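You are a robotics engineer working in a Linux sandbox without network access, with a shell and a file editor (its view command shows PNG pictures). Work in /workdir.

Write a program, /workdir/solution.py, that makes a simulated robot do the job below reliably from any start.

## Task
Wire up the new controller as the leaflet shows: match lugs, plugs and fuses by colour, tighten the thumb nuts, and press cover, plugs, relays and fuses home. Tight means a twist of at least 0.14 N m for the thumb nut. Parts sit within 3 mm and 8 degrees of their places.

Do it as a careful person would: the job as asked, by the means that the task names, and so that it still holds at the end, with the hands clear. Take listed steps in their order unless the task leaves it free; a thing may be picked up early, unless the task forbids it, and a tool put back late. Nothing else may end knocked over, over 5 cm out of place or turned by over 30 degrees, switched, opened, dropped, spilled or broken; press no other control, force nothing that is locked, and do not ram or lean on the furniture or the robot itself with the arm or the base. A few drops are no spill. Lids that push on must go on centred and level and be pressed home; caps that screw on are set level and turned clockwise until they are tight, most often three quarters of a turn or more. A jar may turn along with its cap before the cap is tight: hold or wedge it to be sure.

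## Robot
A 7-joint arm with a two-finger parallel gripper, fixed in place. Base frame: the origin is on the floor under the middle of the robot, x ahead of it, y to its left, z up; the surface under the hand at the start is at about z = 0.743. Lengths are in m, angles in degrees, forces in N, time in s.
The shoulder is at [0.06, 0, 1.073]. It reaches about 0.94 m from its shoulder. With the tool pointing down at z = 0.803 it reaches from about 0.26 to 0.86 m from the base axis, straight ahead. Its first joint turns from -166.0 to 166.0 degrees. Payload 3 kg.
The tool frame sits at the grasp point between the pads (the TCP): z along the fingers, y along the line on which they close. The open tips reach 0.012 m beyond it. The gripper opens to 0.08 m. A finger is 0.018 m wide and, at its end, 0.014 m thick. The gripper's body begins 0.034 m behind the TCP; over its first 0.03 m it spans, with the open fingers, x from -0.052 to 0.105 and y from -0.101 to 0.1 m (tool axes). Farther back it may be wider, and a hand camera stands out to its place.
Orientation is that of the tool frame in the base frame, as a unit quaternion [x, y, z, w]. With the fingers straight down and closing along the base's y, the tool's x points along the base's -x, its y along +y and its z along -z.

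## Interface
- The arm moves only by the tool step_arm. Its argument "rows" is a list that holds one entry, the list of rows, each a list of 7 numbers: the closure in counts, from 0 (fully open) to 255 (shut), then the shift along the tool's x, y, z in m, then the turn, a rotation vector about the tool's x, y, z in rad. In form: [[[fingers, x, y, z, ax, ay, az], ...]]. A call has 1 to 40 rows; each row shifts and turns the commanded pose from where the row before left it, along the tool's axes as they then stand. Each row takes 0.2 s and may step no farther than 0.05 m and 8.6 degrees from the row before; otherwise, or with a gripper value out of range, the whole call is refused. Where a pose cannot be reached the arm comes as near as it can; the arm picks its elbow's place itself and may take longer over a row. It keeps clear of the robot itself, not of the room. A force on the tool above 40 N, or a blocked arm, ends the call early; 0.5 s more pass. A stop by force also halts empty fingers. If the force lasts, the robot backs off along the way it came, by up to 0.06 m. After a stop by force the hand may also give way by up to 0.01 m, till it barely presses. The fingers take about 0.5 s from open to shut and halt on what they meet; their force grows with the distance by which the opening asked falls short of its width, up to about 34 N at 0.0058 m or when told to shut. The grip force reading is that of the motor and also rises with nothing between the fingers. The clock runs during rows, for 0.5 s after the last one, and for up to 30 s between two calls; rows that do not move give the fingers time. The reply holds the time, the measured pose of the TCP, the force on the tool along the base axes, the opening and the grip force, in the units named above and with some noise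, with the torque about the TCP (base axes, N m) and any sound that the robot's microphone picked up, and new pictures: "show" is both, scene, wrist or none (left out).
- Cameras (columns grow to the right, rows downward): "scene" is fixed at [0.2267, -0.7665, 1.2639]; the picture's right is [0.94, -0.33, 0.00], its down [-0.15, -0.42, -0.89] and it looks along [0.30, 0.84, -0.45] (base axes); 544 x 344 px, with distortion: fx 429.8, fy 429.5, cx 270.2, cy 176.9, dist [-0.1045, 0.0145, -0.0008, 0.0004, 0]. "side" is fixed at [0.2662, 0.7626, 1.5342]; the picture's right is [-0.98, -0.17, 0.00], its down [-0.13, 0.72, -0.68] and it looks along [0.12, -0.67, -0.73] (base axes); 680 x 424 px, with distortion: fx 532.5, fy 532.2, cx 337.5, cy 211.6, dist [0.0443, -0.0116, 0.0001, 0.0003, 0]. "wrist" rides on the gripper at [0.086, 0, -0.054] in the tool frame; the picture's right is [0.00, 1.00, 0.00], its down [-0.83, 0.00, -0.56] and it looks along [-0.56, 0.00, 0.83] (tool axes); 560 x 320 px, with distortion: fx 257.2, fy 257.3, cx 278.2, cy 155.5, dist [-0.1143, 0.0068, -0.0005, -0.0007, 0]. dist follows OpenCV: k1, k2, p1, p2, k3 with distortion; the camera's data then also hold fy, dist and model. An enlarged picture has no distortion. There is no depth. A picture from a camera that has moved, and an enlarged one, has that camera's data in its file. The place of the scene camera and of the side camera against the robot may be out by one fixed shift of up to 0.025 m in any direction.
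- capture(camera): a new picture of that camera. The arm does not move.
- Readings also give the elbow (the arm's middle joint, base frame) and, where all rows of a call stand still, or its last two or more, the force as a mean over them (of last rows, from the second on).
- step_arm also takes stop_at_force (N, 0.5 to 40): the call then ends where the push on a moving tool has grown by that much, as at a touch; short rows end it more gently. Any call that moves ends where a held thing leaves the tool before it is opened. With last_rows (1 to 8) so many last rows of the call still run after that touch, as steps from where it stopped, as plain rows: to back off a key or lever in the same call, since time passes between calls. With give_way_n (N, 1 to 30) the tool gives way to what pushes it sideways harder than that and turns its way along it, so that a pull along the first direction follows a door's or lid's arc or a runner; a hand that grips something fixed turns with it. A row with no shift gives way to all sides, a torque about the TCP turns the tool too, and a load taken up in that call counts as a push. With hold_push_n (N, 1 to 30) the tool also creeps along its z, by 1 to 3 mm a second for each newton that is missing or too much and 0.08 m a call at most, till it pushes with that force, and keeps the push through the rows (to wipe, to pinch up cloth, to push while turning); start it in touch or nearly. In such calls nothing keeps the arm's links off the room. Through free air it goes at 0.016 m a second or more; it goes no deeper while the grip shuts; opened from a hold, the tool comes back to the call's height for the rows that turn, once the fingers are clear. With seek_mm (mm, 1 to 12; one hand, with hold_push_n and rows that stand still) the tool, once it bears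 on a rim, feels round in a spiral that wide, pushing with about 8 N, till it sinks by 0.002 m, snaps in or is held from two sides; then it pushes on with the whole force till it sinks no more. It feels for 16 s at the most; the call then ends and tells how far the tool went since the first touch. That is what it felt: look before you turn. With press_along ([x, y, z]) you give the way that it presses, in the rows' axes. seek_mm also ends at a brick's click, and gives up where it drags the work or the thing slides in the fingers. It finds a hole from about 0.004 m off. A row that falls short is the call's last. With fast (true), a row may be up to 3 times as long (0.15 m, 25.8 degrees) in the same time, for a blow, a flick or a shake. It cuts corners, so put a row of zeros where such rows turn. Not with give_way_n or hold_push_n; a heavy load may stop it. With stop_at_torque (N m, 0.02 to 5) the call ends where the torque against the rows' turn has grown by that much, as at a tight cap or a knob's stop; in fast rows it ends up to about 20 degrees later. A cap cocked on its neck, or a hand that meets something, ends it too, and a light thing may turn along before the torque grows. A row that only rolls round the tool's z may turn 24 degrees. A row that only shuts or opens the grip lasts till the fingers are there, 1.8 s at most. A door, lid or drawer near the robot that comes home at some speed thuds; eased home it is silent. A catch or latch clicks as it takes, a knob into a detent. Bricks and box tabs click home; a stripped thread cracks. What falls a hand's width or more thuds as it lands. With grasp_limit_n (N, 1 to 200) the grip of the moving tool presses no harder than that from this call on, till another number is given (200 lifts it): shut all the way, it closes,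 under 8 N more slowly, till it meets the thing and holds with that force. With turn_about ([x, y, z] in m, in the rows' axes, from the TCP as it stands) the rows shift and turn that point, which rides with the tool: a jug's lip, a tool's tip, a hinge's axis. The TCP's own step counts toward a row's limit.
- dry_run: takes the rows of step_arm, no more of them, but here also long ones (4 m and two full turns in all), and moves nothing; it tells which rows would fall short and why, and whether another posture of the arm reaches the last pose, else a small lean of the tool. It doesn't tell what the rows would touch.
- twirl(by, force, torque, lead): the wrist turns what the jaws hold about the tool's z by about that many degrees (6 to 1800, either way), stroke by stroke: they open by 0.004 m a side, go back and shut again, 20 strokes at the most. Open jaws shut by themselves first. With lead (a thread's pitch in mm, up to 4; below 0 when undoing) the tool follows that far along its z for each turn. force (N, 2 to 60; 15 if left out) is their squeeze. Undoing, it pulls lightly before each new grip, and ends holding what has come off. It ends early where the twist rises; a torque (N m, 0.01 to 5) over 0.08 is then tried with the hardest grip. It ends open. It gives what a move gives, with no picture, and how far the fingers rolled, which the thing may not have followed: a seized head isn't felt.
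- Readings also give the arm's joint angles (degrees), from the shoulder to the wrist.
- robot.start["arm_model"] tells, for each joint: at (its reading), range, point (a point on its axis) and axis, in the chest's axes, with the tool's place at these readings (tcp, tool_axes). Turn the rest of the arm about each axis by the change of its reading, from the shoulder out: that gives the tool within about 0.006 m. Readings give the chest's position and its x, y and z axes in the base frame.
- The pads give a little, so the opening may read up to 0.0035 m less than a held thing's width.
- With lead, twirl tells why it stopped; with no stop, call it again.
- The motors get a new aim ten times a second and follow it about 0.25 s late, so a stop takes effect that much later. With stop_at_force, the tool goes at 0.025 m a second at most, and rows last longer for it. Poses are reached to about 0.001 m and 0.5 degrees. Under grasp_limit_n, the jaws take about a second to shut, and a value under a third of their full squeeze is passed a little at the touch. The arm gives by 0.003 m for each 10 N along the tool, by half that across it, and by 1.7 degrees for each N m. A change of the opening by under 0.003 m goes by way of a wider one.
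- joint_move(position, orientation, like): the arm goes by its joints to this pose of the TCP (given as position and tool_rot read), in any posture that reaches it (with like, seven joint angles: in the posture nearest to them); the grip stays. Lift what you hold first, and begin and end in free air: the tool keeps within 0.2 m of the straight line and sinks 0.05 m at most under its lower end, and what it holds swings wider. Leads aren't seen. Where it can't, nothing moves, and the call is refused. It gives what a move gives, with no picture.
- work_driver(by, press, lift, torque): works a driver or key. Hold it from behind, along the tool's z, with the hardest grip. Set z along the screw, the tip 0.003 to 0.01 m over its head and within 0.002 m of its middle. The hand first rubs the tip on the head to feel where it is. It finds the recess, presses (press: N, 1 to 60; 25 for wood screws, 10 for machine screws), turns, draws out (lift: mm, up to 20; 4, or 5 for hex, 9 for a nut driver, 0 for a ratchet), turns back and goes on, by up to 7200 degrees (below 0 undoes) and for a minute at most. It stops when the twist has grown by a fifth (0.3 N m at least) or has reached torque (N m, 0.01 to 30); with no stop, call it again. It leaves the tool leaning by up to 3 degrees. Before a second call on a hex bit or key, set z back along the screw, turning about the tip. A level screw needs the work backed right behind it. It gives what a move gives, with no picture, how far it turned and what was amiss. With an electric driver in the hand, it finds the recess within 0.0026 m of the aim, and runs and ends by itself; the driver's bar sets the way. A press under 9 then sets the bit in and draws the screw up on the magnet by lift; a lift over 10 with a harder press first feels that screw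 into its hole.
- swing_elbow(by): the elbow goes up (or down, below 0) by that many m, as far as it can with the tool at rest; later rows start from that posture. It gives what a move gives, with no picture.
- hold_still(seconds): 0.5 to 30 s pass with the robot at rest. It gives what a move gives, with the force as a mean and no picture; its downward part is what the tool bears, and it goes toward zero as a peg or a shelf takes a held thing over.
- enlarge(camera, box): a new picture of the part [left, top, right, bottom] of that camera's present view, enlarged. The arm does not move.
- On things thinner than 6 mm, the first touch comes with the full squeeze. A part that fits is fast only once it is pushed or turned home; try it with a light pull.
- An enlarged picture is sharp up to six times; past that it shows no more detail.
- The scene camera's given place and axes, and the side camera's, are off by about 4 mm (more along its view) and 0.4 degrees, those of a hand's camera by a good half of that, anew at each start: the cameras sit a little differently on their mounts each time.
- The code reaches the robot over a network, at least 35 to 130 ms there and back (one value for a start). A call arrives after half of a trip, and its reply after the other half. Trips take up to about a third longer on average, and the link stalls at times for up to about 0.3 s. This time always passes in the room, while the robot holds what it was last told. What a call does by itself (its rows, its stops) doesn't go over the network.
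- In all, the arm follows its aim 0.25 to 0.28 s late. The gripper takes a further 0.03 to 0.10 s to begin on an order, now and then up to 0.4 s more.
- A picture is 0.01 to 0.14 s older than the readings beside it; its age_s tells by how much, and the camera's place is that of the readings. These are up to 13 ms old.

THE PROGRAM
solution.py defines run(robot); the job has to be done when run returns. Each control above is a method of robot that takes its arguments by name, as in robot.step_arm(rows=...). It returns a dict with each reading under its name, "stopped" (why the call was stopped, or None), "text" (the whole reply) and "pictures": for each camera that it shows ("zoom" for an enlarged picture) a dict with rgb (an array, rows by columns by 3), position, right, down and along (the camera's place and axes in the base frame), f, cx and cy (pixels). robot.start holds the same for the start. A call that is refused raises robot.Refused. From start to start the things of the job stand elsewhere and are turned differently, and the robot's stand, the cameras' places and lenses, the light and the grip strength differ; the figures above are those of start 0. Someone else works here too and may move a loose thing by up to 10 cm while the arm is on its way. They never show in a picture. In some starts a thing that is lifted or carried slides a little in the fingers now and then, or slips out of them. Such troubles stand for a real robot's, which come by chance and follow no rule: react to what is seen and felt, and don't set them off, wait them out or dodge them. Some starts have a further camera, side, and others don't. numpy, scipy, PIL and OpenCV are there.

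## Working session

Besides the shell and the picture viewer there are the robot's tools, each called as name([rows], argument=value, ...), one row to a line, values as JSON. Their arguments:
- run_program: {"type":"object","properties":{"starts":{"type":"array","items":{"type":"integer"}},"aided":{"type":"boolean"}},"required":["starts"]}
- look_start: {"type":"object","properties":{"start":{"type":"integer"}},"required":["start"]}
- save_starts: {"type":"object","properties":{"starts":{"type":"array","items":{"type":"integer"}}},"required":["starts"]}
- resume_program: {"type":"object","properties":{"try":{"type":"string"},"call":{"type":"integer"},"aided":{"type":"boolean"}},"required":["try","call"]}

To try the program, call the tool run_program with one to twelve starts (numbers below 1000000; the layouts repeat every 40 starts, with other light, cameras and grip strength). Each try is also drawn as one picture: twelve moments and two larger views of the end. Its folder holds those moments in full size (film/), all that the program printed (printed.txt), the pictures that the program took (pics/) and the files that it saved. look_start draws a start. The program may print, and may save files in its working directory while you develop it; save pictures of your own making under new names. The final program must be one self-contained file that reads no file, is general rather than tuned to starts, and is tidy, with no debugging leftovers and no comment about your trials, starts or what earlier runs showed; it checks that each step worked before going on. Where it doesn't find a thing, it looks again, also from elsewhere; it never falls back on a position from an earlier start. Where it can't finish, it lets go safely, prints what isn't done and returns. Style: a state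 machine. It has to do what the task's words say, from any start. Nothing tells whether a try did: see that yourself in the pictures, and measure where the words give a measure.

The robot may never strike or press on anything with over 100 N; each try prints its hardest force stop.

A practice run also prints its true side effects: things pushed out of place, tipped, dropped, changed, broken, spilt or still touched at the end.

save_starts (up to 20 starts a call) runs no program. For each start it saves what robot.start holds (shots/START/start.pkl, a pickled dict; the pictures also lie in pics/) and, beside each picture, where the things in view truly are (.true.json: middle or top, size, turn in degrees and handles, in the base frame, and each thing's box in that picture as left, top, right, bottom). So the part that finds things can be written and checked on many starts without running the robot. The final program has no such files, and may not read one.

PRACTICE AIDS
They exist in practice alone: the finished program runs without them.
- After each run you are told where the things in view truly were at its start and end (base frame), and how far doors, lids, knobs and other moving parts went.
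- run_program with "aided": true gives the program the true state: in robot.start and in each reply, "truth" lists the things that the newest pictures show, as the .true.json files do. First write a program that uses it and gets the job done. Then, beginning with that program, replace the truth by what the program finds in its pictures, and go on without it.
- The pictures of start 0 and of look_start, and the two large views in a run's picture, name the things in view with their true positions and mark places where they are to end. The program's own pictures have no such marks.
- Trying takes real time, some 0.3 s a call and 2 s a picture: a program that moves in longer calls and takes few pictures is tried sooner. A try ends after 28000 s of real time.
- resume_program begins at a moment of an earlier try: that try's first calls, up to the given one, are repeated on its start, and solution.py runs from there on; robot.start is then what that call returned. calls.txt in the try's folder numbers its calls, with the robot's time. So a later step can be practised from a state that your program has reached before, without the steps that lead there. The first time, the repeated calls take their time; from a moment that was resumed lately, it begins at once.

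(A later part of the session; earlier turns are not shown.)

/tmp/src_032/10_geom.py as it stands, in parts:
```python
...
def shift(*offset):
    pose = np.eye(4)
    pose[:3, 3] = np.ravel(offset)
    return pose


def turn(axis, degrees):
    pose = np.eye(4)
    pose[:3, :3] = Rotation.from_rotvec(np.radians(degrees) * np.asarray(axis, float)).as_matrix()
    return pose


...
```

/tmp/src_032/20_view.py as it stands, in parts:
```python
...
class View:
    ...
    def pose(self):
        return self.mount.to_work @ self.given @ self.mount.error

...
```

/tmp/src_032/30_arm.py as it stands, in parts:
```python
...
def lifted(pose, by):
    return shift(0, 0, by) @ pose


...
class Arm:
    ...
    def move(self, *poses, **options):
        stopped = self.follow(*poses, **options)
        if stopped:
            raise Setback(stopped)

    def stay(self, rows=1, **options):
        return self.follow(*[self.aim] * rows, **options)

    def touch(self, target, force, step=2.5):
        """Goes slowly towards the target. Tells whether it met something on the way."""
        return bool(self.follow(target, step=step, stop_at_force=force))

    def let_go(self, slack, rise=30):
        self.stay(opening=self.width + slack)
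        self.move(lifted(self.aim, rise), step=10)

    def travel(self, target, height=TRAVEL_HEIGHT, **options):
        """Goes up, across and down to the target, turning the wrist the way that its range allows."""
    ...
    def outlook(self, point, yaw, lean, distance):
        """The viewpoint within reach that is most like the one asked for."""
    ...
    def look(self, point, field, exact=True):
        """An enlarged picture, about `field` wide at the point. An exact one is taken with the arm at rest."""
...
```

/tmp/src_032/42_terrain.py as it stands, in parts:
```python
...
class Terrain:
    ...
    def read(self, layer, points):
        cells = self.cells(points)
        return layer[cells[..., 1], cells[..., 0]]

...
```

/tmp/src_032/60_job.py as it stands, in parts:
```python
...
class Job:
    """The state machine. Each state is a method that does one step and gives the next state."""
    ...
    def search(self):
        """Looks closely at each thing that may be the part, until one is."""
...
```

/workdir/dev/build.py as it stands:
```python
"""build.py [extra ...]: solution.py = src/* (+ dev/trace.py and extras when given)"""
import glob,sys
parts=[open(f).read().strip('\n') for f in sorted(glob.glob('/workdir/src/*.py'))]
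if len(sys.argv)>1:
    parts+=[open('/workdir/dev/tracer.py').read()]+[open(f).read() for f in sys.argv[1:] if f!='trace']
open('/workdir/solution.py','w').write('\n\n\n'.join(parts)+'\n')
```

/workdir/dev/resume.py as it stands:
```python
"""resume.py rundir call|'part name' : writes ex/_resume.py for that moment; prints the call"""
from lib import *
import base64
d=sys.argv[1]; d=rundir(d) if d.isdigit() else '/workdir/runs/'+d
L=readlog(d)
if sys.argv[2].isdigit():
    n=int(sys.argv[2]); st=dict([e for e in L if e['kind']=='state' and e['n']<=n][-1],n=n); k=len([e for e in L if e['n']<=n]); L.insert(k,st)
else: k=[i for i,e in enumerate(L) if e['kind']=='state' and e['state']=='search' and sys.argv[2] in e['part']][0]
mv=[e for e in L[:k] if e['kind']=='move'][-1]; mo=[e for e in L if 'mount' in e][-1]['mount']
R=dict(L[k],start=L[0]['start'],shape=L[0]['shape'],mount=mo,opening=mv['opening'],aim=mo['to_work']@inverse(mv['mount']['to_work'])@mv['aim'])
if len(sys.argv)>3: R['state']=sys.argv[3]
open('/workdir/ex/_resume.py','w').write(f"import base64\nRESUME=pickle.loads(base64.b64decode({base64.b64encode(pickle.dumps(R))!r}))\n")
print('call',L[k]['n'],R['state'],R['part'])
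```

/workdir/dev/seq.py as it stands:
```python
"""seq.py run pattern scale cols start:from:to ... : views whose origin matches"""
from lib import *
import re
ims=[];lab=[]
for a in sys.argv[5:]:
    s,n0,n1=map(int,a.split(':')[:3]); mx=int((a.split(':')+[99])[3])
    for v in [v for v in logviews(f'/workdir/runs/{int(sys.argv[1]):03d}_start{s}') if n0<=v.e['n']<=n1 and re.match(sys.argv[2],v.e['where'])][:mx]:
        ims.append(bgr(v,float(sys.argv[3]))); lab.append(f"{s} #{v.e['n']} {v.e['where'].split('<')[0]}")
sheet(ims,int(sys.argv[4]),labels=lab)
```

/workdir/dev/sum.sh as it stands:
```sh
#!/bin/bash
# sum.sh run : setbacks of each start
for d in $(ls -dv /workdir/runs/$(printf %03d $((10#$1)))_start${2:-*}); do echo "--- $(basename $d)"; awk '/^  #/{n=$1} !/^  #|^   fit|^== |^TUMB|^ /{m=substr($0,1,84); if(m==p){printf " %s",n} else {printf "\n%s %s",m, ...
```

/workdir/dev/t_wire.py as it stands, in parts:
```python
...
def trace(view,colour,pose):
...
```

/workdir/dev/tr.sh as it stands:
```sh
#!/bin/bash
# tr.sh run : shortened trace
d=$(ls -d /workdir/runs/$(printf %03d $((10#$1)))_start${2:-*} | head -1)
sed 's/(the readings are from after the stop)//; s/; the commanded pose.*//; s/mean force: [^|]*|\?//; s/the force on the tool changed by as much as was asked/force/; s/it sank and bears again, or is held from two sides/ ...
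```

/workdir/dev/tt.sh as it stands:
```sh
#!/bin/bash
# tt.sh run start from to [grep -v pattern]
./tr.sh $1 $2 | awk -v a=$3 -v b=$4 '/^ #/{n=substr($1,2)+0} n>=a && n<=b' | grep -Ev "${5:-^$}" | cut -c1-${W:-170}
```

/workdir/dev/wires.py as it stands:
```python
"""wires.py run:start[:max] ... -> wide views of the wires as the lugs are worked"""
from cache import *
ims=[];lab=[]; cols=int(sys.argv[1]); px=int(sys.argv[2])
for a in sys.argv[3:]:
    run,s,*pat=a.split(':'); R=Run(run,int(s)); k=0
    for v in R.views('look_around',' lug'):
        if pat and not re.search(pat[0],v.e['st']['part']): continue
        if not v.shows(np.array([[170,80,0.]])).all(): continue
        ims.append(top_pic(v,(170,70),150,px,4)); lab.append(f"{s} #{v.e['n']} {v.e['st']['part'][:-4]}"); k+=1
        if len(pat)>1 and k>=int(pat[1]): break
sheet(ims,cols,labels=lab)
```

View /tmp/m.png

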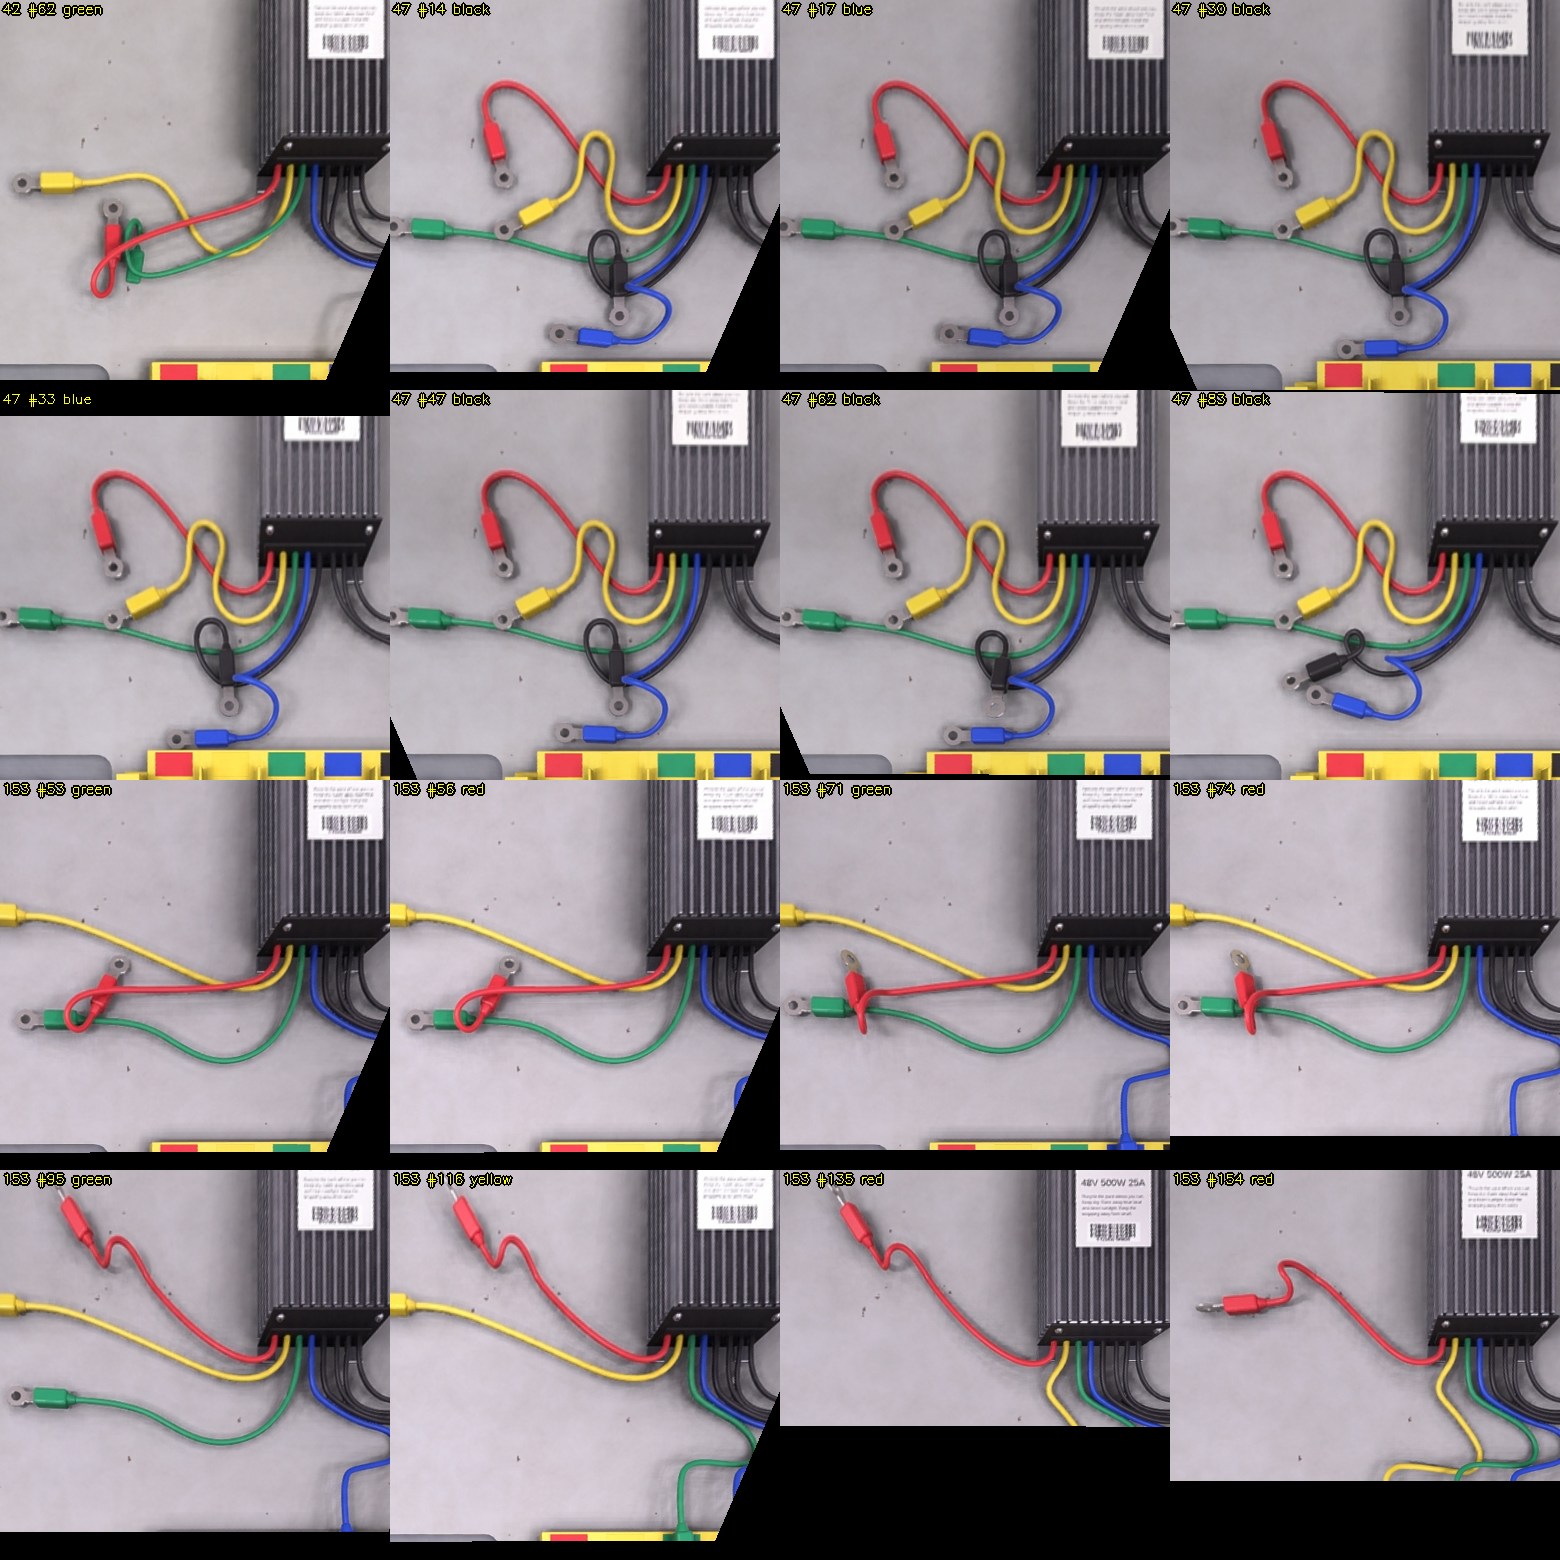

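```bash
cd /workdir/dev && W=150 ./tt.sh 32 42 46 53 'view|fit any|fit appr'; grep -h 'passed its limit' ../runs/032_start{153,150,51,47}/trace.txt | cut -c1-190; ./sum.sh 21 42 | head -8; grep -h -A1 'route' ../runs/032_start153/trace.txt | grep -v '^--' | paste - - | cut -c1-150 | head -16; python seq.py 32 'approach|pose_in_hand' 0.6 3 42:42:56 && cp /tmp/m.png /tmp/m1.png; python seq.py 32 'views_from_around|identify' 0.6 4 42:60:70:4 153:245:258:4 150:270:290:4
```

```text
 #46 t75 settle<reach_down p[100.4 140. 31. ] y-82 l1 d[0.4 -0. -0.5] F[-0.6 -1.1 0.7] w21.2/0 
 #47 t77 touch<reach_down p[100.7 140.1 18.5] y-82 l1 d[0.7 0.1 -0.2] F[0.8 0.3 0.9] w21.2/0 
 #48 t78 pick_up p[100.5 140.1 18.9] y-83 l1 d[0.5 0.1 0.2] F[-0.6 -0.2 0.6] w10.7/40 
 #49 t80 touch<pick_up p[79.6 139.4 20.2] y-83 l1 d[0. 0. 0.] F[1.1 -2. -0.3] w10.7/39 stop 6: force
 #50 t81 pick_up p[80.3 141.1 49.7] y-83 l1 d[0.7 1.7 -0.5] F[0.1 -0.9 0.3] w10.7/39 
 #51 t89 travel<carry p[34. -40.8 52.2] y-0 l0 d[-1.1 1.2 2.3] F[-0.6 -0.3 0. ] w10.7/39 
 fit pose_in_hand q0.81 at[23.5 -40.6 40.9] x[-1. 0.01 0.07] z[0.07 0. 1. ]
== put_in blue lug (after call 52, cpu 9)
 #53 t91 settle<install p[35.7 -40.7 44. ] y1 l3 d[-0.1 1.4 1.4] F[-0.1 -0. -0.9] w10.7/39 
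  #63 t127 pick_up p[152.3 138.5  17.5] y-26 l6 d[0. 0. 0.] F[-12.2  -7.8  43.1] w10.4/0 mean force: [-3.1, -14.19, 43.13] | stopped in row 1: the force on the tool passed its limit at 96 N 
  #110 t211 press<seek p[35.4 -0.9 26.5] y177 l10 d[0. 0. 0.] F[0.4 0.5 3.8] w10.9/43 mean force: [-0.08, 0.62, 3.82] | the tool went since the first touch: [0.0007, -0.0001, -0.0001] | stop
  #256 t451 drag p[103.   88.9  25.3] y-0 l1 d[0. 0. 0.] F[-0.6  1.   0. ] w0.1/33 stopped in row 3: the force on the tool passed its limit at 40 N (the readings are from after the stop); th
  #290 t513 drag p[101.   67.4  26.5] y0 l0 d[0. 0. 0.] F[-0.7 -0.1 -0.4] w0.0/0 stopped in row 6: the force on the tool passed its limit at 40 N (the readings are from after the stop); the 
  #326 t568 drag p[102.   94.8  25.5] y-0 l0 d[0. 0. 0.] F[-0.1  1.1  1.1] w0.1/0 stopped in row 5: the force on the tool passed its limit at 40 N (the readings are from after the stop); the
  #426 t750 drag p[103.9  88.3  25.5] y0 l0 d[0. 0. 0.] F[-0.6  0.6  1.1] w0.0/0 stopped in row 4: the force on the tool passed its limit at 40 N (the readings are from after the stop); the 
  #459 t808 drag p[105.1  92.9  26. ] y0 l0 d[0. 0. 0.] F[0.8 1.2 3. ] w0.0/0 stopped in row 4: the force on the tool passed its limit at 40 N (the readings are from after the stop); the com
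  #493 t869 drag p[116.7  98.7  26.5] y-0 l0 d[0. 0. 0.] F[0.1 1.4 4.8] w0.0/0 stopped in row 7: the force on the tool passed its limit at 40 N (the readings are from after the stop); the co
  #18 t28 travel<views_from_around p[ 355.7 -119.9   97.3] y-77 l17 d[0. 0. 0.] F[0.4 0.4 0.4] w80.3/0 stopped in row 13: the force on the tool passed its limit at 40 N (the readings are fro
  #289 t549 drag p[26.7 55.6 36.1] y0 l0 d[0. 0. 0.] F[-0.8 -2.1  2.7] w0.0/0 stopped in row 4: the force on the tool passed its limit at 40 N (the readings are from after the stop); the com
  #22 t35 pick_up p[93.7 66.5 20.7] y90 l1 d[0. 0. 0.] F[ 3.  -4.1  3.9] w13.6/35 mean force: [4.99, -0.76, 3.87] | stopped in row 1: the force on the tool passed its limit at 40 N (the read
  #41 t66 drag p[59.3 56.6 24.2] y0 l0 d[0. 0. 0.] F[ 0.6  0.1 -0.2] w0.1/0 stopped in row 4: the force on the tool passed its limit at 40 N (the readings are from after the stop); the comma
  #151 t249 pick_up p[ 56.6 -37.2  24.2] y-37 l16 d[0. 0. 0.] F[ 1.9 -0.1  2.4] w15.0/0 mean force: [1.41, 1.29, 2.41] | stopped in row 1: the force on the tool passed its limit at 40 N (the
--- 021_start42
green lug: the red lug is in the way #70
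green lug: the fingers do not hold it as planned #101
green lug: the yellow lug is in the way #175
green lug: the fingers do not hold it as planned #279
green lug: the green fuse is in the way #339
green fuse: there is no room to grip it #381
green lug: the green fuse is in the way #392
   route cost 7.8 w11/21 y-91 l1 m11 -> seat y0 l0 m48 coil 91	== approach black lug (after call 17, cpu 5)
   route cost 8.1 w11/21 y92 l10 m58 -> seat y180 l10 m28 coil 88	== approach blue lug (after call 35, cpu 9)
   route cost 24.5 w11/21 y-26 l6 m58 -> [279. 164.   6.] y61 l0 m40 coil 207	== approach red lug (after call 57, cpu 15)
   route cost 16.5 w11/22 y6 l17 m56 -> [279. 164.   5.] y61 l-0 m40 coil 168	== approach red lug (after call 79, cpu 21)
   route cost 8.0 w11/21 y87 l10 m57 -> seat y180 l10 m32 coil 93	== approach green lug (after call 96, cpu 23)
   route cost 7.7 w11/20 y87 l11 m46 -> seat y180 l10 m33 coil 93	== approach yellow lug (after call 117, cpu 27)
   route cost 18.1 w11/20 y28 l-19 m46 -> [210. 131.   8.] y123 l-10 m54 coil 147	== approach red lug (after call 140, cpu 33)
   route cost 17.4 w11/22 y95 l-2 m50 -> [157. 123.   8.] y180 l-10 m58 coil 84	== approach red lug (after call 159, cpu 39)
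   route cost 15.0 w11/17 y151 l-14 m50 -> [107.  92.   8.] y180 l10 m58 coil 29	== approach red lug (after call 179, cpu 43)
   route cost 15.8 w11/18 y19 l-14 m54 -> [100.  84.   8.] y0 l-10 m58 coil -19	== approach red lug (after call 206, cpu 48)
   route cost 15.9 w11/18 y16 l-14 m52 -> [100.  84.   8.] y-0 l-10 m58 coil -16	== approach red lug (after call 233, cpu 53)
   route cost 17.8 w11/19 y195 l14 m51 -> [100.  84.   8.] y180 l-10 m58 coil -15	== drag red lug (after call 253, cpu 59)
   route cost 17.8 w11/20 y203 l14 m48 -> [100.  84.   8.] y180 l10 m58 coil -23	== approach red lug (after call 267, cpu 64)
   route cost 17.8 w11/19 y17 l-14 m50 -> [100.  84.   8.] y0 l-10 m58 coil -17	== drag red lug (after call 287, cpu 70)
   route cost 17.5 w11/19 y17 l-14 m48 -> [100.  84.   8.] y0 l10 m58 coil -17	== approach red lug (after call 303, cpu 75)
   route cost 19.9 w11/18 y17 l-14 m53 -> [100.  84.   8.] y0 l-10 m58 coil -17	== drag red lug (after call 323, cpu 81)
```

View /tmp/m.png

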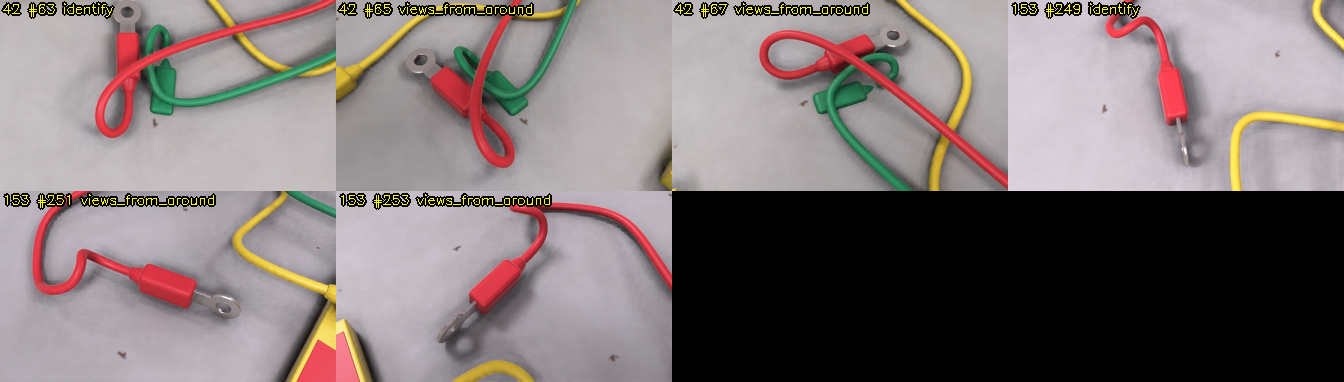

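```bash
cd /workdir/dev && python wires.py 4 330 '32:150:(red):3' '32:150:yellow:2' '32:51:black:7' && cp /tmp/m.png /tmp/m1.png; python seq.py 32 'view_of_stud|identify|look_around' 0.6 4 150:14:18:3 150:250:290:5; W=150 ./tt.sh 32 150 14 23 'fit any|fit appr' | head -24; grep -n 'BENCH_\|CONTROLLER\|OUTLET =' ../src/15_model.py; grep -h -A1 'route' ../runs/032_start51/trace.txt | grep -v '^--' | paste - - | cut -c1-150 | head -12
```

```text
 #14 view 5 locate_board<find_board at [12 95 20]
== search black lug (after call 14, cpu 3)
 #15 t24 travel<look_around p[84.9 150. 236.3] y-0 l3 d[0.3 -0. 0.2] F[0.5 0.2 0.3] w80.3/0 
 #16 view 6 look_around<search at [150. 150. 5.]
 #17 view 7 identify<identify at [347. -82. 6.]
 fit lying_pose q0.00 at[346.9 -81.6 5.5] x[0.97 -0.25 0. ] z[0. 0. 1.]
 fit lying_pose q0.64 at[359.6 -131.2 6.2] moved[0.2 -0.5 -0. -1.6 1.2 -0.9]
 fit lying_pose q0.64 at[359.6 -131.2 6.2] x[-0.04 1. 0.03] z[0.62 0. 0.78]
 #18 t28 travel<views_from_around p[355.7 -119.9 97.3] y-77 l17 d[0. 0. 0.] F[0.4 0.4 0.4] w80.3/0 stop 13: the force on the tool passed its limit at 
 #19 t32 travel<views_from_around p[351.9 -136.3 93.1] y31 l18 d[0. -0.4 -0.1] F[-0.3 -0.4 0.1] w80.3/0 
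 #20 view 8 views_from_around<identify at [360. -131. 6.]
 #21 t36 travel<views_from_around p[332.7 -110.3 87.9] y141 l10 d[-1.2 0.4 0.7] F[0.1 0.4 0.1] w80.3/0 
 #22 view 9 views_from_around<identify at [360. -131. 6.]
 fit identify q0.64 at[359.6 -131.2 6.2] x[-0.04 1. 0.03] z[0.62 0. 0.78]
 fit identify q0.64 at[359.6 -131.2 6.2] x[-0.04 1. 0.03] z[0.62 0. 0.78]
== plan black lug (after call 22, cpu 8)
 route none
== drag black lug (after call 22, cpu 9)
black lug: there was no room to grip it
== recover black lug (after call 22, cpu 9)
 #23 t42 let_go<let_go_safely p[332.6 -110.4 87.9] y141 l10 d[-1.3 0.3 0.7] F[0.2 -0.1 0.1] w80.3/0 
5:BENCH_FRONT = -125.0
6:BENCH_BACK = 349.0
7:BENCH_SEAM = 370.0
14:OUTLET = np.array([178.0, -20.0, 3.0])
   route cost 18.7 w11/34 y91 l1 m54 -> [ 70. 106.   6.] y-51 l0 m50 coil -61	== approach black lug (after call 15, cpu 5)
   route cost 26.9 w11/22 y65 l18 m40 -> [92. 84.  6.] y-51 l0 m54 coil -62	== approach black lug (after call 45, cpu 18)
   route cost 19.1 w15/22 y187 l-15 m57 -> [92. 83.  6.] y129 l-0 m52 coil -6	== approach black lug (after call 73, cpu 30)
   route cost 18.5 w11/20 y-28 l20 m59 -> [83. 94.  6.] y-51 l20 m53 coil 28	== approach black lug (after call 109, cpu 43)
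   route cost 17.3 w11/18 y-41 l0 m54 -> [ 89. -26.   6.] y0 l-0 m51 coil 41	== approach black lug (after call 132, cpu 49)
   route cost 20.0 w11/23 y160 l-1 m50 -> [ 92. -96.   8.] y180 l10 m47 coil 19	== approach black lug (after call 157, cpu 60)
   route cost 17.0 w11/23 y185 l19 m19 -> [ 75. -91.   6.] y180 l-0 m24 coil -13	== approach black lug (after call 191, cpu 72)
   route cost 17.3 w11/26 y3 l-13 m30 -> [  75. -104.    6.] y0 l-0 m50 coil -11	== approach black lug (after call 217, cpu 78)
   route cost 10.5 w11/24 y7 l-7 m41 -> seat y0 l0 m48 coil -10	== approach black lug (after call 240, cpu 83)
   route cost 6.8 w11/21 y-8 l7 m59 -> seat y0 l-0 m48 coil 0.0	== approach black lug (after call 257, cpu 89)
   route cost 7.5 w11/21 y-86 l1 m15 -> seat y-0 l0 m47 coil 86	== approach blue lug (after call 278, cpu 92)
   route cost 7.5 w11/21 y-88 l0 m13 -> seat y0 l0 m48 coil 88	== approach green lug (after call 298, cpu 95)
```

View /tmp/m1.png

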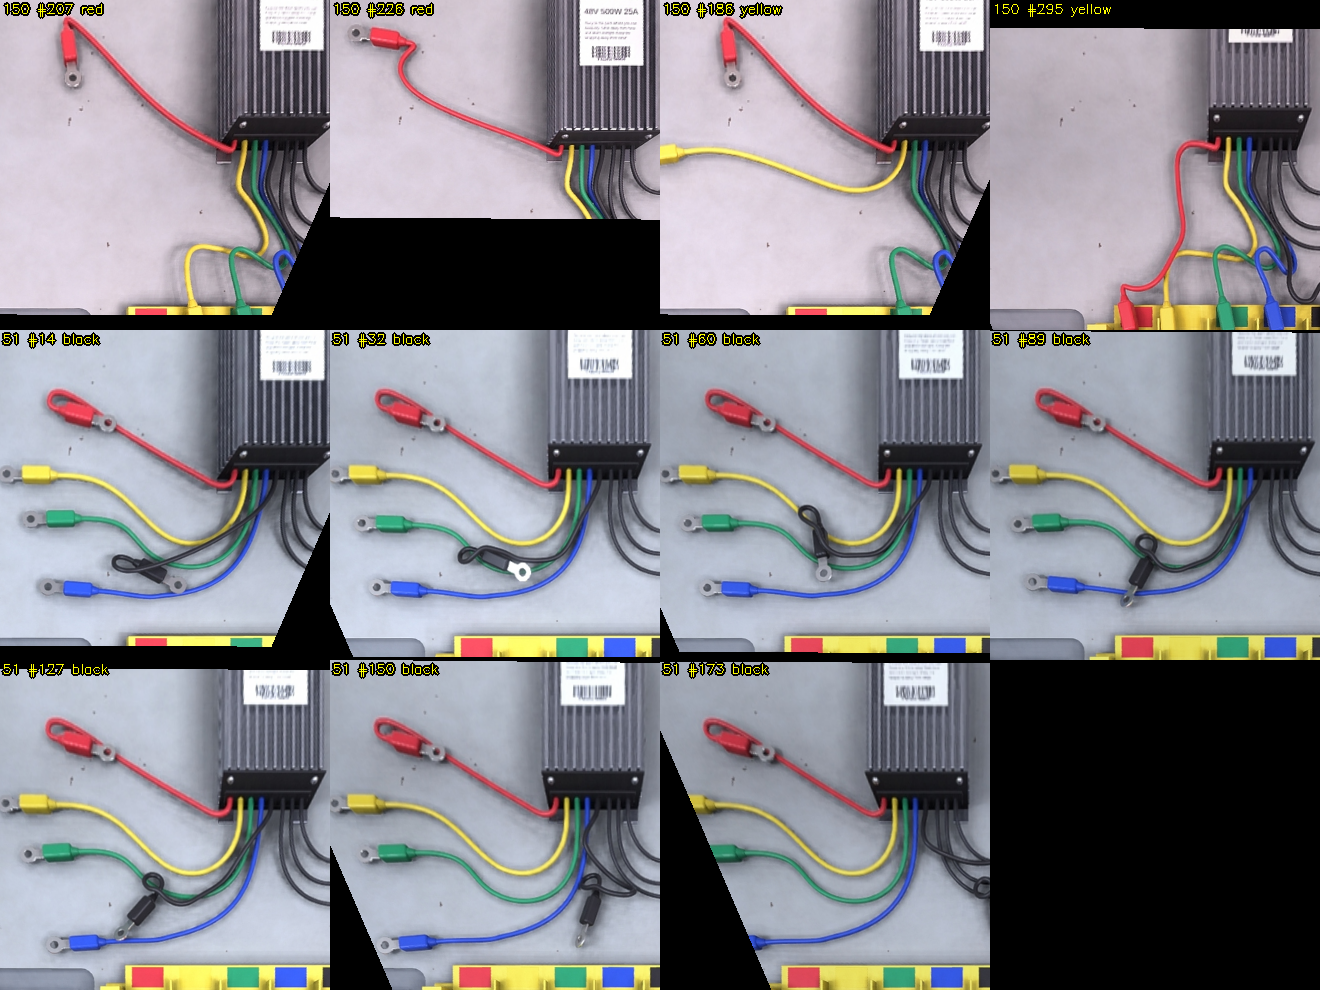

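View /tmp/m.png

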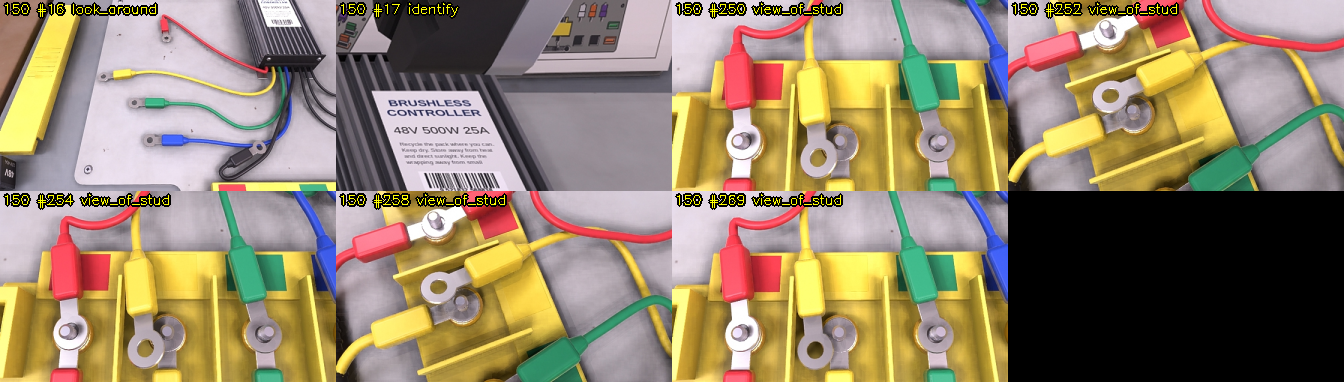

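```bash
cd /workdir/dev && W=330 ./tt.sh 32 153 60 67 'view|fit any' | cut -c1-330; sed -n 1,83p ../src/15_model.py; python resume.py 032_start153 62 | tail -1
```

```text
 #60 t124 settle<reach_down p[154.3 139.1 33.3] y-26 l6 d[0.9 -0.7 0. ] F[0.4 0.3 1.3] w20.8/0 
 #61 t124 settle<reach_down p[153.8 139.9 33.1] y-26 l6 d[0.4 0.1 -0.2] F[0.1 0.1 0. ] w21.0/0 
 #62 t126 touch<reach_down p[153.7 140.2 20.1] y-26 l6 d[0.3 0.4 0.8] F[-0.1 1.1 2.3] w21.2/1 
 #63 t127 pick_up p[152.3 138.5 17.5] y-26 l6 d[0. 0. 0.] F[-12.2 -7.8 43.1] w10.4/0 stop 1: the force on the tool passed its limit at 96 N 
 #64 t128 pick_up p[152.2 137.1 48.9] y-26 l5 d[-0.1 -1.4 1.4] F[0. -2.7 0.4] w2.5/43 
red lug: the fingers do not hold it as planned
== recover red lug (after call 64, cpu 15)
 #65 t130 touch<let_go_safely p[152.8 138. 28. ] y-26 l6 d[0. 0. 0.] F[-0.1 -1.8 2.1] w2.5/43 stop 7: force
 #66 t131 let_go<let_go_safely p[151.7 137.5 27.8] y-26 l5 d[-1.1 -0.5 -0.2] F[-0.4 -0.4 0.8] w10.2/0 
 #67 t132 let_go<let_go_safely p[151.9 137.7 58.1] y-26 l5 d[-0.9 -0.3 0.1] F[0.6 0.6 -0.5] w10.2/0 
# --------------------------------------------------------------------------- the board and the hand

SURFACE_HEIGHT = 743.0
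TABLE = -3.0
BENCH_FRONT = -125.0
BENCH_BACK = 349.0
BENCH_SEAM = 370.0
STUDS = {"black": -84.0, "blue": -42.0, "green": 0.0, "yellow": 42.0, "red": 84.0}
PLUG_SOCKETS = {"white": -148.0, "orange": -186.0, "purple": -224.0}
RELAY_SOCKETS = [(-40.0, -158.0, 22.0), (-40.0, -215.0, 22.0)]
FUSE_HOLDERS = {"green": (10.0, -270.0, 18.0), "orange": (-40.0, -270.0, 18.0)}
RELAY_NESTS = [(-5.0, 263.0, 13.0), (-5.0, 320.0, 13.0)]
FUSE_NESTS = [(-5.0, 170.0, 13.0), (-5.0, 212.0, 13.0)]
OUTLET = np.array([178.0, -20.0, 3.0])
STUD_TOP = 27.0
RING_SEAT = 17.3

BOARD = Shape(
    [box(35.8, 15.9, (8, 30), at=(0, y, 0)) for y in (-113, 113)]
    + [box((39.1, 57), 22.9, (6.7, 24), at=(0, y, 0)) for y in PLUG_SOCKETS.values()]
    + [box(34, 32, (-22, 0), at=p) for p in RELAY_SOCKETS]
    + [box(13.7, 31.7, (-18, 0), at=p) for p in FUSE_HOLDERS.values()]
    + [box(50, 244, (0, 8), traced=False), box((16, 40), 208, (0, 12.5), traced=False),
       box((-74, -56), (-131, 82), (0, 19), traced=False),
       box((178, 350), (-63, 23), (0, 40), traced=False)]
    + [box(50, 2.2, (8, 24), at=(0, y, 0), traced=False) for y in (-63, -21, 21, 63)]
    + [box((-58, -14), 12, (10, 22), at=(0, y, 0), traced=False) for y in STUDS.values()]
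    + [cylinder(8, (8, RING_SEAT), at=(0, y, 0), traced=False) for y in STUDS.values()]
    + [cylinder(2.5, (8, STUD_TOP), at=(0, y, 0), traced=False) for y in STUDS.values()]
    + [box((24, 39), 8, (0, 19), at=(0, y, 0), traced=False) for y in PLUG_SOCKETS.values()]
    + [box((39, 56), 22, (0, 6.7), at=(0, y, 0), traced=False) for y in PLUG_SOCKETS.values()],
    [rectangle(18, 27.9, 12.65) + (29, y, 0) for c, y in STUDS.items() if c != "yellow"]
    + [rectangle(24, 40, 0.1) + (x, y, 0) for x, y, _ in FUSE_HOLDERS.values()],
    spacing=2.0)

PLATE = Shape([box((-80, 355), (-300, 135), (TABLE, 0), traced=False), box((40, 355), (135, 250), (TABLE, 0), traced=False)])
LEAFLET = Shape([box((362 + 0.6 * z, 520), 450, (0, z), traced=False) for z in range(12, 260, 12)])
TRAY = Shape([box((-30, 20), (150, 344), (TABLE, -1), traced=False)]
             + [box(32, 14, (-14, 0), at=p, traced=False) for p in FUSE_NESTS]
             + [box(32, 30, (-14, 0), at=p, traced=False) for p in RELAY_NESTS])

# Coloured spots by which the board is first made out: colour, x, y, weight.
LANDMARKS = (
    [("blue", x + dx, y + dy, 1) for x, y, _ in RELAY_SOCKETS for dx in (-8, 8) for dy in (-8, 8)]
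    + [("yellow", x, y, 1) for x in (-15, 15) for y in (-113, -63, -21, 21, 63, 113)]
    + [(c, x, y, 1) for c, y in STUDS.items() if c != "black" for x in (-28, 29)]
    + [(c, x, y, 1) for c, y in PLUG_SOCKETS.items() if c != "white" for x in (44, 52)]
    + [("grey", x, y, 1) for x in (-105, 85) for y in (-240, -160, -80, 0)])

DOWN = turn(Y, 180)
CAMERA = shift(85.55, 0, -54.1) @ turn(Y, -34.23) @ turn(Z, 90)


def finger_shape(side):
    def section(z, half_width, inner, outer):
        return [(x, side * y, z) for x in (-half_width, half_width) for y in (inner, outer)]

    return Shape([Solid(section(12.2, 8.8, 0, 13.5) + section(-6.3, 8.8, 0, 14.5)),
                  Solid(section(-6.3, 8.8, 7, 14.5) + section(-36, 10.5, 12, 26.5), traced=False)])


FINGERS = {side: finger_shape(side) for side in (-1, 1)}
PALM = Shape([box((-52, 22), 202, (-100, -35), traced=False)])


def hand_shapes(pose, opening):
    return [(PALM, pose)] + [(shape, pose @ shift(0, side * opening / 2, 0)) for side, shape in FINGERS.items()]


def grid(xs, ys, zs):
    return np.array(list(itertools.product(xs, ys, zs)), float)


# Points on the underside of the hand, and for each the finger (-1, 1) or the body (0) that it belongs to.
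FINGER_POINTS = np.vstack([grid(np.linspace(-8.8, 8.8, 5), np.linspace(0, 13.5, 4), [12.2])] + [
    grid((-half, 0, half), (inner, (inner + outer) / 2, outer), [z])
    for z, half, inner, outer in ((3, 8.8, 0, 14), (-6, 8.8, 0, 14.5), (-16, 9.4, 9, 18.5), (-26, 10, 10, 22.5))])
BODY_POINTS = np.vstack(
    [grid(xs, np.linspace(-101, 101, 23), [z]) for xs, z in (((-18, 0, 18), -35), ((-25, 25), -68), ((-32, 32), -100))]
    + [grid([x], np.linspace(-24, 24, 5), [z]) for x, z in ((-35, -34), (-52.5, -45.6), (-48, -75))]
    + [grid([x], (-14, 0, 14), [z]) for x, z in ((105, -60), (94, -46), (78, -48), (60, -72))])
HAND_POINTS = np.vstack([FINGER_POINTS, FINGER_POINTS * (1, -1, 1), BODY_POINTS])
HAND_SIDES = np.repeat([1, -1, 0], [len(FINGER_POINTS), len(FINGER_POINTS), len(BODY_POINTS)])
call 62 pick_up red lug
```

View /workdir/start0/pics/000_scene.png

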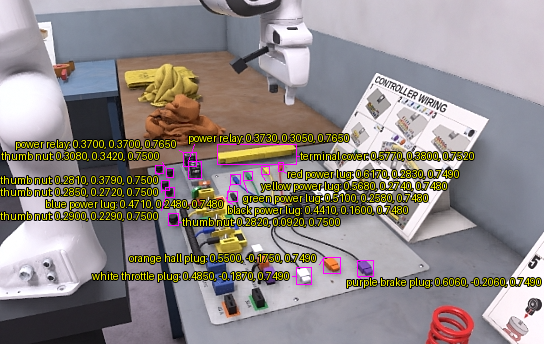

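```bash
cd /workdir && cat > ex/t_close.py <<'EOF'
def say(arm,t=''):
    print(t,np.round(arm.pose[:3,3],1),'F',np.round(arm.force,1),f"w{arm.width:.1f}/{arm.reply['finger_force']:.0f} t{arm.reply['clock']:.1f}",str(arm.reply['stopped'])[:70],file=_OUT)
def run(robot):
    job=Job(robot); arm=job.arm
    for limit in (5,10,16,24,200):
        arm.stay(2,opening=0,grasp_limit_n=limit); say(arm,limit)
        arm.look(arm.pose[:3,3],90,exact=False)
EOF
python dev/build.py ex/_resume.py ex/t_close.py
```

```text
(no output)
```

resume_program(try="runs/032_start153", call=62)

```text
start 153: the program ran to its end; ended at 136 s after 10 calls; force stops 0; side effects: wr red lug is still touched; wr red wire is still touched; picture: runs/033_start153/film.png
truly, at the start (base frame, m): red power lug middle [0.353, 0.55, 0.749], turned -160.0 degrees; yellow power lug middle [0.328, 0.648, 0.748], turned -48.0 degrees; green power lug middle [0.303, 0.557, 0.748], turned -46.0 degrees; blue power lug middle [0.286, 0.525, 0.748], turned -44.0 degrees; black power lug middle [0.284, 0.481, 0.748], turned -46.0 degrees; thumb nut middle [0.036, 0.541, 0.75], turned 49.0 degrees; thumb nut middle [0.098, 0.483, 0.75], turned -145.0 degrees; thumb nut middle [0.076, 0.447, 0.75], turned 161.0 degrees; thumb nut middle [0.162, 0.406, 0.75], turned -35.0 degrees; thumb nut middle [0.111, 0.403, 0.75], turned 51.0 degrees; terminal cover middle [0.237, 0.68, 0.752], turned 43.0 degrees; white throttle plug middle [0.6, 0.251, 0.749], turned 39.0 degrees; orange hall plug middle [0.623, 0.299, 0.749], turned 49.0 degrees; purple brake plug middle [0.669, 0.335, 0.749], turned 48.0 degrees; power relay middle [0.077, 0.593, 0.76], turned -91.0 degrees; power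 relay middle [0.146, 0.518, 0.765], turned -45.0 degrees
truly, at the end (base frame, m): red power lug middle [0.352, 0.546, 0.751], turned -161.0 degrees; yellow power lug middle [0.328, 0.648, 0.748], turned -48.0 degrees; green power lug middle [0.302, 0.56, 0.749], turned -46.0 degrees; blue power lug middle [0.378, 0.32, 0.762], turned 49.0 degrees; black power lug middle [0.409, 0.289, 0.763], turned 41.0 degrees; thumb nut middle [0.036, 0.541, 0.75], turned 49.0 degrees; thumb nut middle [0.098, 0.483, 0.75], turned -145.0 degrees; thumb nut middle [0.076, 0.447, 0.75], turned 161.0 degrees; thumb nut middle [0.162, 0.406, 0.75], turned -35.0 degrees; thumb nut middle [0.111, 0.403, 0.75], turned 51.0 degrees; terminal cover middle [0.237, 0.68, 0.752], turned 43.0 degrees; white throttle plug middle [0.607, 0.246, 0.749], turned 26.0 degrees; orange hall plug middle [0.63, 0.298, 0.749], turned 30.0 degrees; purple brake plug middle [0.669, 0.335, 0.749], turned 48.0 degrees; power relay middle [0.077, 0.593, 0.76], turned -91.0 degrees; power relay middle [0.146, 0.518, 0.765], turned -45.0 degrees
5 [153.5 139.4  19.5] F [ 0.1 -1.3  1. ] w15.2/4 t132.0 None
10 [153.3 139.8  20. ] F [ 0.5 -1.9  0.6] w14.6/9 t133.0 None
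16 [153.1 139.3  19. ] F [ 0.4 -1.5  0.8] w13.5/13 t134.0 None
24 [153.7 139.2  19.3] F [ 0.4 -1.3  0.1] w13.2/22 t135.0 None
200 [153.7 139.8  19.8] F [ 1.1 -1.9  0.7] w12.6/43 t136.0 None
```

```bash
cd /workdir/dev && python resume.py 032_start42 47 | tail -1; cd .. && cat > ex/t_slide.py <<'EOF'
def say(arm,t=''):
    print(t,np.round(arm.pose[:3,3],1),'F',np.round(arm.force,1),f"w{arm.width:.1f}/{arm.reply['finger_force']:.0f} t{arm.reply['clock']:.1f}",str(arm.reply['stopped'])[:70],file=_OUT)
def run(robot):
    job=Job(robot); arm=job.arm; P=np.array([105,110,5.])
    hand=arm.aim
    arm.move(lifted(hand,40))
    arm.travel(arm.outlook(P,90,-25,150)); arm.look(P,90)
    arm.travel(arm.outlook(P,0,-25,150)); arm.look(P,90)
    hand=shift(0,0,-1)@hand@turn(Z,180)
    arm.travel(lifted(hand,20)); arm.touch(hand,6); arm.look(P,100)
    for limit in (7,16,200): arm.stay(opening=0,grasp_limit_n=limit)
    say(arm); arm.look(P,100)
    for i in range(5):
        arm.touch(shift(-6,0,0)@arm.aim,5); arm.stay(3); say(arm,i); arm.look(P,100)
    arm.let_go(8); arm.travel(arm.outlook(P,0,-25,150)); arm.look(P,120)
EOF
python dev/build.py ex/_resume.py ex/t_slide.py; grep -c 'fit identify' runs/032_start*/trace.txt; grep -h -B1 'fit identify' runs/032_start{47,51,139,153}/trace.txt | cut -c1-90 | head -20; cd dev; cat > t_q.py <<'EOF'
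import re,glob,numpy as np
qs=[]
for f in glob.glob('/workdir/runs/0[23][0289]_start*/trace.txt'):
    L=open(f).read().split('\n')
    for a,b in zip(L,L[1:]):
        if 'fit pose_near_stud' in a and 'fit pose_near_stud' not in b: qs.append((float(re.search(r'q([\d.]+)',a).group(1)),f.split('/')[3],re.search(r'at\[[^]]*\]',a).group(0)))
qs.sort(); print(len(qs),np.percentile([q[0] for q in qs],[2,5,10,25,50]))
print('; '.join(f'{q} {f[1:3]}_{f[9:]} {" ".join(a[3:-1].split())}' for q,f,a in qs if 0.42<q<0.57))
EOF
python t_q.py
```

```text
call 47 pick_up blue lug
runs/032_start108/trace.txt:0
runs/032_start111/trace.txt:0
runs/032_start139/trace.txt:2
runs/032_start149/trace.txt:0
runs/032_start150/trace.txt:25
runs/032_start153/trace.txt:0
runs/032_start155/trace.txt:0
runs/032_start42/trace.txt:36
runs/032_start47/trace.txt:0
runs/032_start51/trace.txt:6
   fit any_pose_in q0.00 at[ 166.4 -227.2  -14.9] x[ 0.14 -0.13 -0.98] z[ 0.83 -0.52  0.19
   fit identify q0.00 at[ 166.5 -228.9    5.5] x[0.03 1.   0.  ] z[0. 0. 1.]
--
   fit any_pose_in q0.00 at[ 162.1 -211.5    5. ] x[ 0.31  0.74 -0.6 ] z[ 0.89 -0.02  0.45
   fit identify q0.00 at[ 167.7 -228.1    5.5] x[-0.  1.  0.] z[0. 0. 1.]
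--
   fit any_pose_in q0.00 at[124.5   4.4   3.4] x[-0.85  0.5  -0.15] z[-0.44 -0.85 -0.29]
   fit identify q0.55 at[142.3   0.5   8.6] x[ 0.84 -0.53 -0.1 ] z[-0.51 -0.71 -0.48]
--
   fit any_pose_in q0.00 at[ 224.1 -205.9    8.8] x[ 0.09  0.76 -0.65] z[-0.99  0.04 -0.1 
   fit identify q0.00 at[ 222.5 -206.1    5.5] x[-0.28 -0.96  0.  ] z[0. 0. 1.]
--
   fit any_pose_in q0.00 at[136.6 -49.8  -1.6] x[ 0.34 -0.36 -0.87] z[-0.93  0.04 -0.37]
   fit identify q0.00 at[130.9 -47.2   5.5] x[-0.85 -0.53  0.  ] z[0. 0. 1.]
--
   fit any_pose_in q0.00 at[ 216.9 -203.9    5.3] x[ 0.28  0.85 -0.44] z[ 0.88 -0.05  0.47
   fit identify q0.00 at[ 216.1 -204.     5.5] x[ 0.12 -0.99  0.  ] z[0. 0. 1.]
--
   fit any_pose_in q0.00 at[128.3 -43.2   2.5] x[-0.41 -0.91  0.05] z[-0.9   0.4  -0.19]
   fit identify q0.43 at[132.  -43.5  13.4] x[0.41 0.91 0.05] z[ 0.9  -0.41  0.15]
732 [0.6662 0.6955 0.73   0.76   0.8   ]
0.46 32_47 26.7 -37.1 25.1; 0.46 32_47 27. -36.7 20.9; 0.56 29_153 5.9 83.8 20.1
```

resume_program(try="runs/032_start42", call=47)

```text
start 42: the program ran to its end; ended at 115 s after 31 calls; force stops 0; side effects: none; picture: runs/034_start42/film.png
truly, at the start (base frame, m): red power lug middle [0.32, 0.511, 0.749], turned -146.0 degrees; yellow power lug middle [0.297, 0.555, 0.748], turned -44.0 degrees; green power lug middle [0.305, 0.466, 0.75], turned 37.0 degrees; blue power lug middle [0.259, 0.481, 0.749], turned -38.0 degrees; black power lug middle [0.247, 0.443, 0.748], turned -45.0 degrees; thumb nut middle [-0.001, 0.486, 0.75], turned 52.0 degrees; thumb nut middle [0.037, 0.455, 0.75], turned -33.0 degrees; thumb nut middle [0.079, 0.423, 0.75], turned -42.0 degrees; thumb nut middle [0.132, 0.379, 0.75], turned 101.0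 degrees; thumb nut middle [0.138, 0.298, 0.75], turned 93.0 degrees; terminal cover middle [0.194, 0.646, 0.752], turned 40.0 degrees; white throttle plug middle [0.532, 0.234, 0.749], turned 44.0 degrees; orange hall plug middle [0.599, 0.23, 0.749], turned 52.0 degrees; purple brake plug middle [0.644, 0.292, 0.749], turned 44.0 degrees; power relay middle [0.071, 0.523, 0.765], turned -45.0 degrees; power relay middle [0.111, 0.483, 0.765], turned -45.0 degrees
truly, at the end (base frame, m): red power lug middle [0.292, 0.476, 0.75], turned -129.0 degrees; yellow power lug middle [0.297, 0.555, 0.748], turned -45.0 degrees; green power lug middle [0.295, 0.459, 0.74], turned 36.0 degrees; blue power lug middle [0.238, 0.456, 0.749], turned -23.0 degrees; black power lug middle [0.373, 0.254, 0.763], turned 44.0 degrees; thumb nut middle [-0.001, 0.486, 0.75], turned 52.0 degrees; thumb nut middle [0.037, 0.455, 0.75], turned -33.0 degrees; thumb nut middle [0.079, 0.423, 0.75], turned -42.0 degrees; thumb nut middle [0.132, 0.379, 0.75], turned 101.0 degrees; thumb nut middle [0.138, 0.298, 0.75], turned 93.0 degrees; terminal cover middle [0.194, 0.646, 0.752], turned 40.0 degrees; white throttle plug middle [0.556, 0.221, 0.749], turned 22.0 degrees; orange hall plug middle [0.599, 0.23, 0.749], turned 52.0 degrees; purple brake plug middle [0.644, 0.292, 0.749], turned 44.0 degrees; power relay middle [0.071, 0.523, 0.765], turned -45.0 degrees; power relay middle [0.111, 0.483, 0.765], turned -45.0 degrees
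 [100.  139.8  23.7] F [-0.8 -0.1  0. ] w10.9/39 t97.5 None
0 [ 93.2 140.1  23.7] F [ 0.2  0.  -0.1] w10.9/39 t99.9 None
1 [ 88.8 139.6  23.4] F [0.1 0.1 0.1] w10.9/39 t102.2 None
2 [ 81.8 139.6  23.6] F [ 0.7 -1.1  0.2] w10.9/39 t104.5 None
3 [ 76.7 139.1  24.1] F [ 1.4 -2.1 -0.2] w10.9/39 t106.9 None
4 [ 70.1 138.9  23.4] F [ 2.1 -3.4  0.3] w10.9/39 t109.2 None
```

```bash
cd /workdir/dev && python seq.py 34 '.' 0.7 3 42:40:80:3 && cp /tmp/m.png /tmp/m1.png && python seq.py 32 'ident|appr|look_ar' 0.7 3 42:20:46 && python -c "
import cv2,numpy as np
a,b=cv2.imread('/tmp/m.png'),cv2.imread('/tmp/m1.png'); cv2.imwrite('/tmp/m.png',np.vstack([a,b]))"
```

```text
Traceback (most recent call last):
  File "/workdir/dev/seq.py", line 9, in <module>
    sheet(ims,int(sys.argv[4]),labels=lab)
    ~~~~~^^^^^^^^^^^^^^^^^^^^^^^^^^^^^^^^^
  File "/workdir/dev/lib.py", line 16, in sheet
    h=max(i.shape[0] for i in ims);w=max(i.shape[1] for i in ims)
ValueError: max() iterable argument is empty
```

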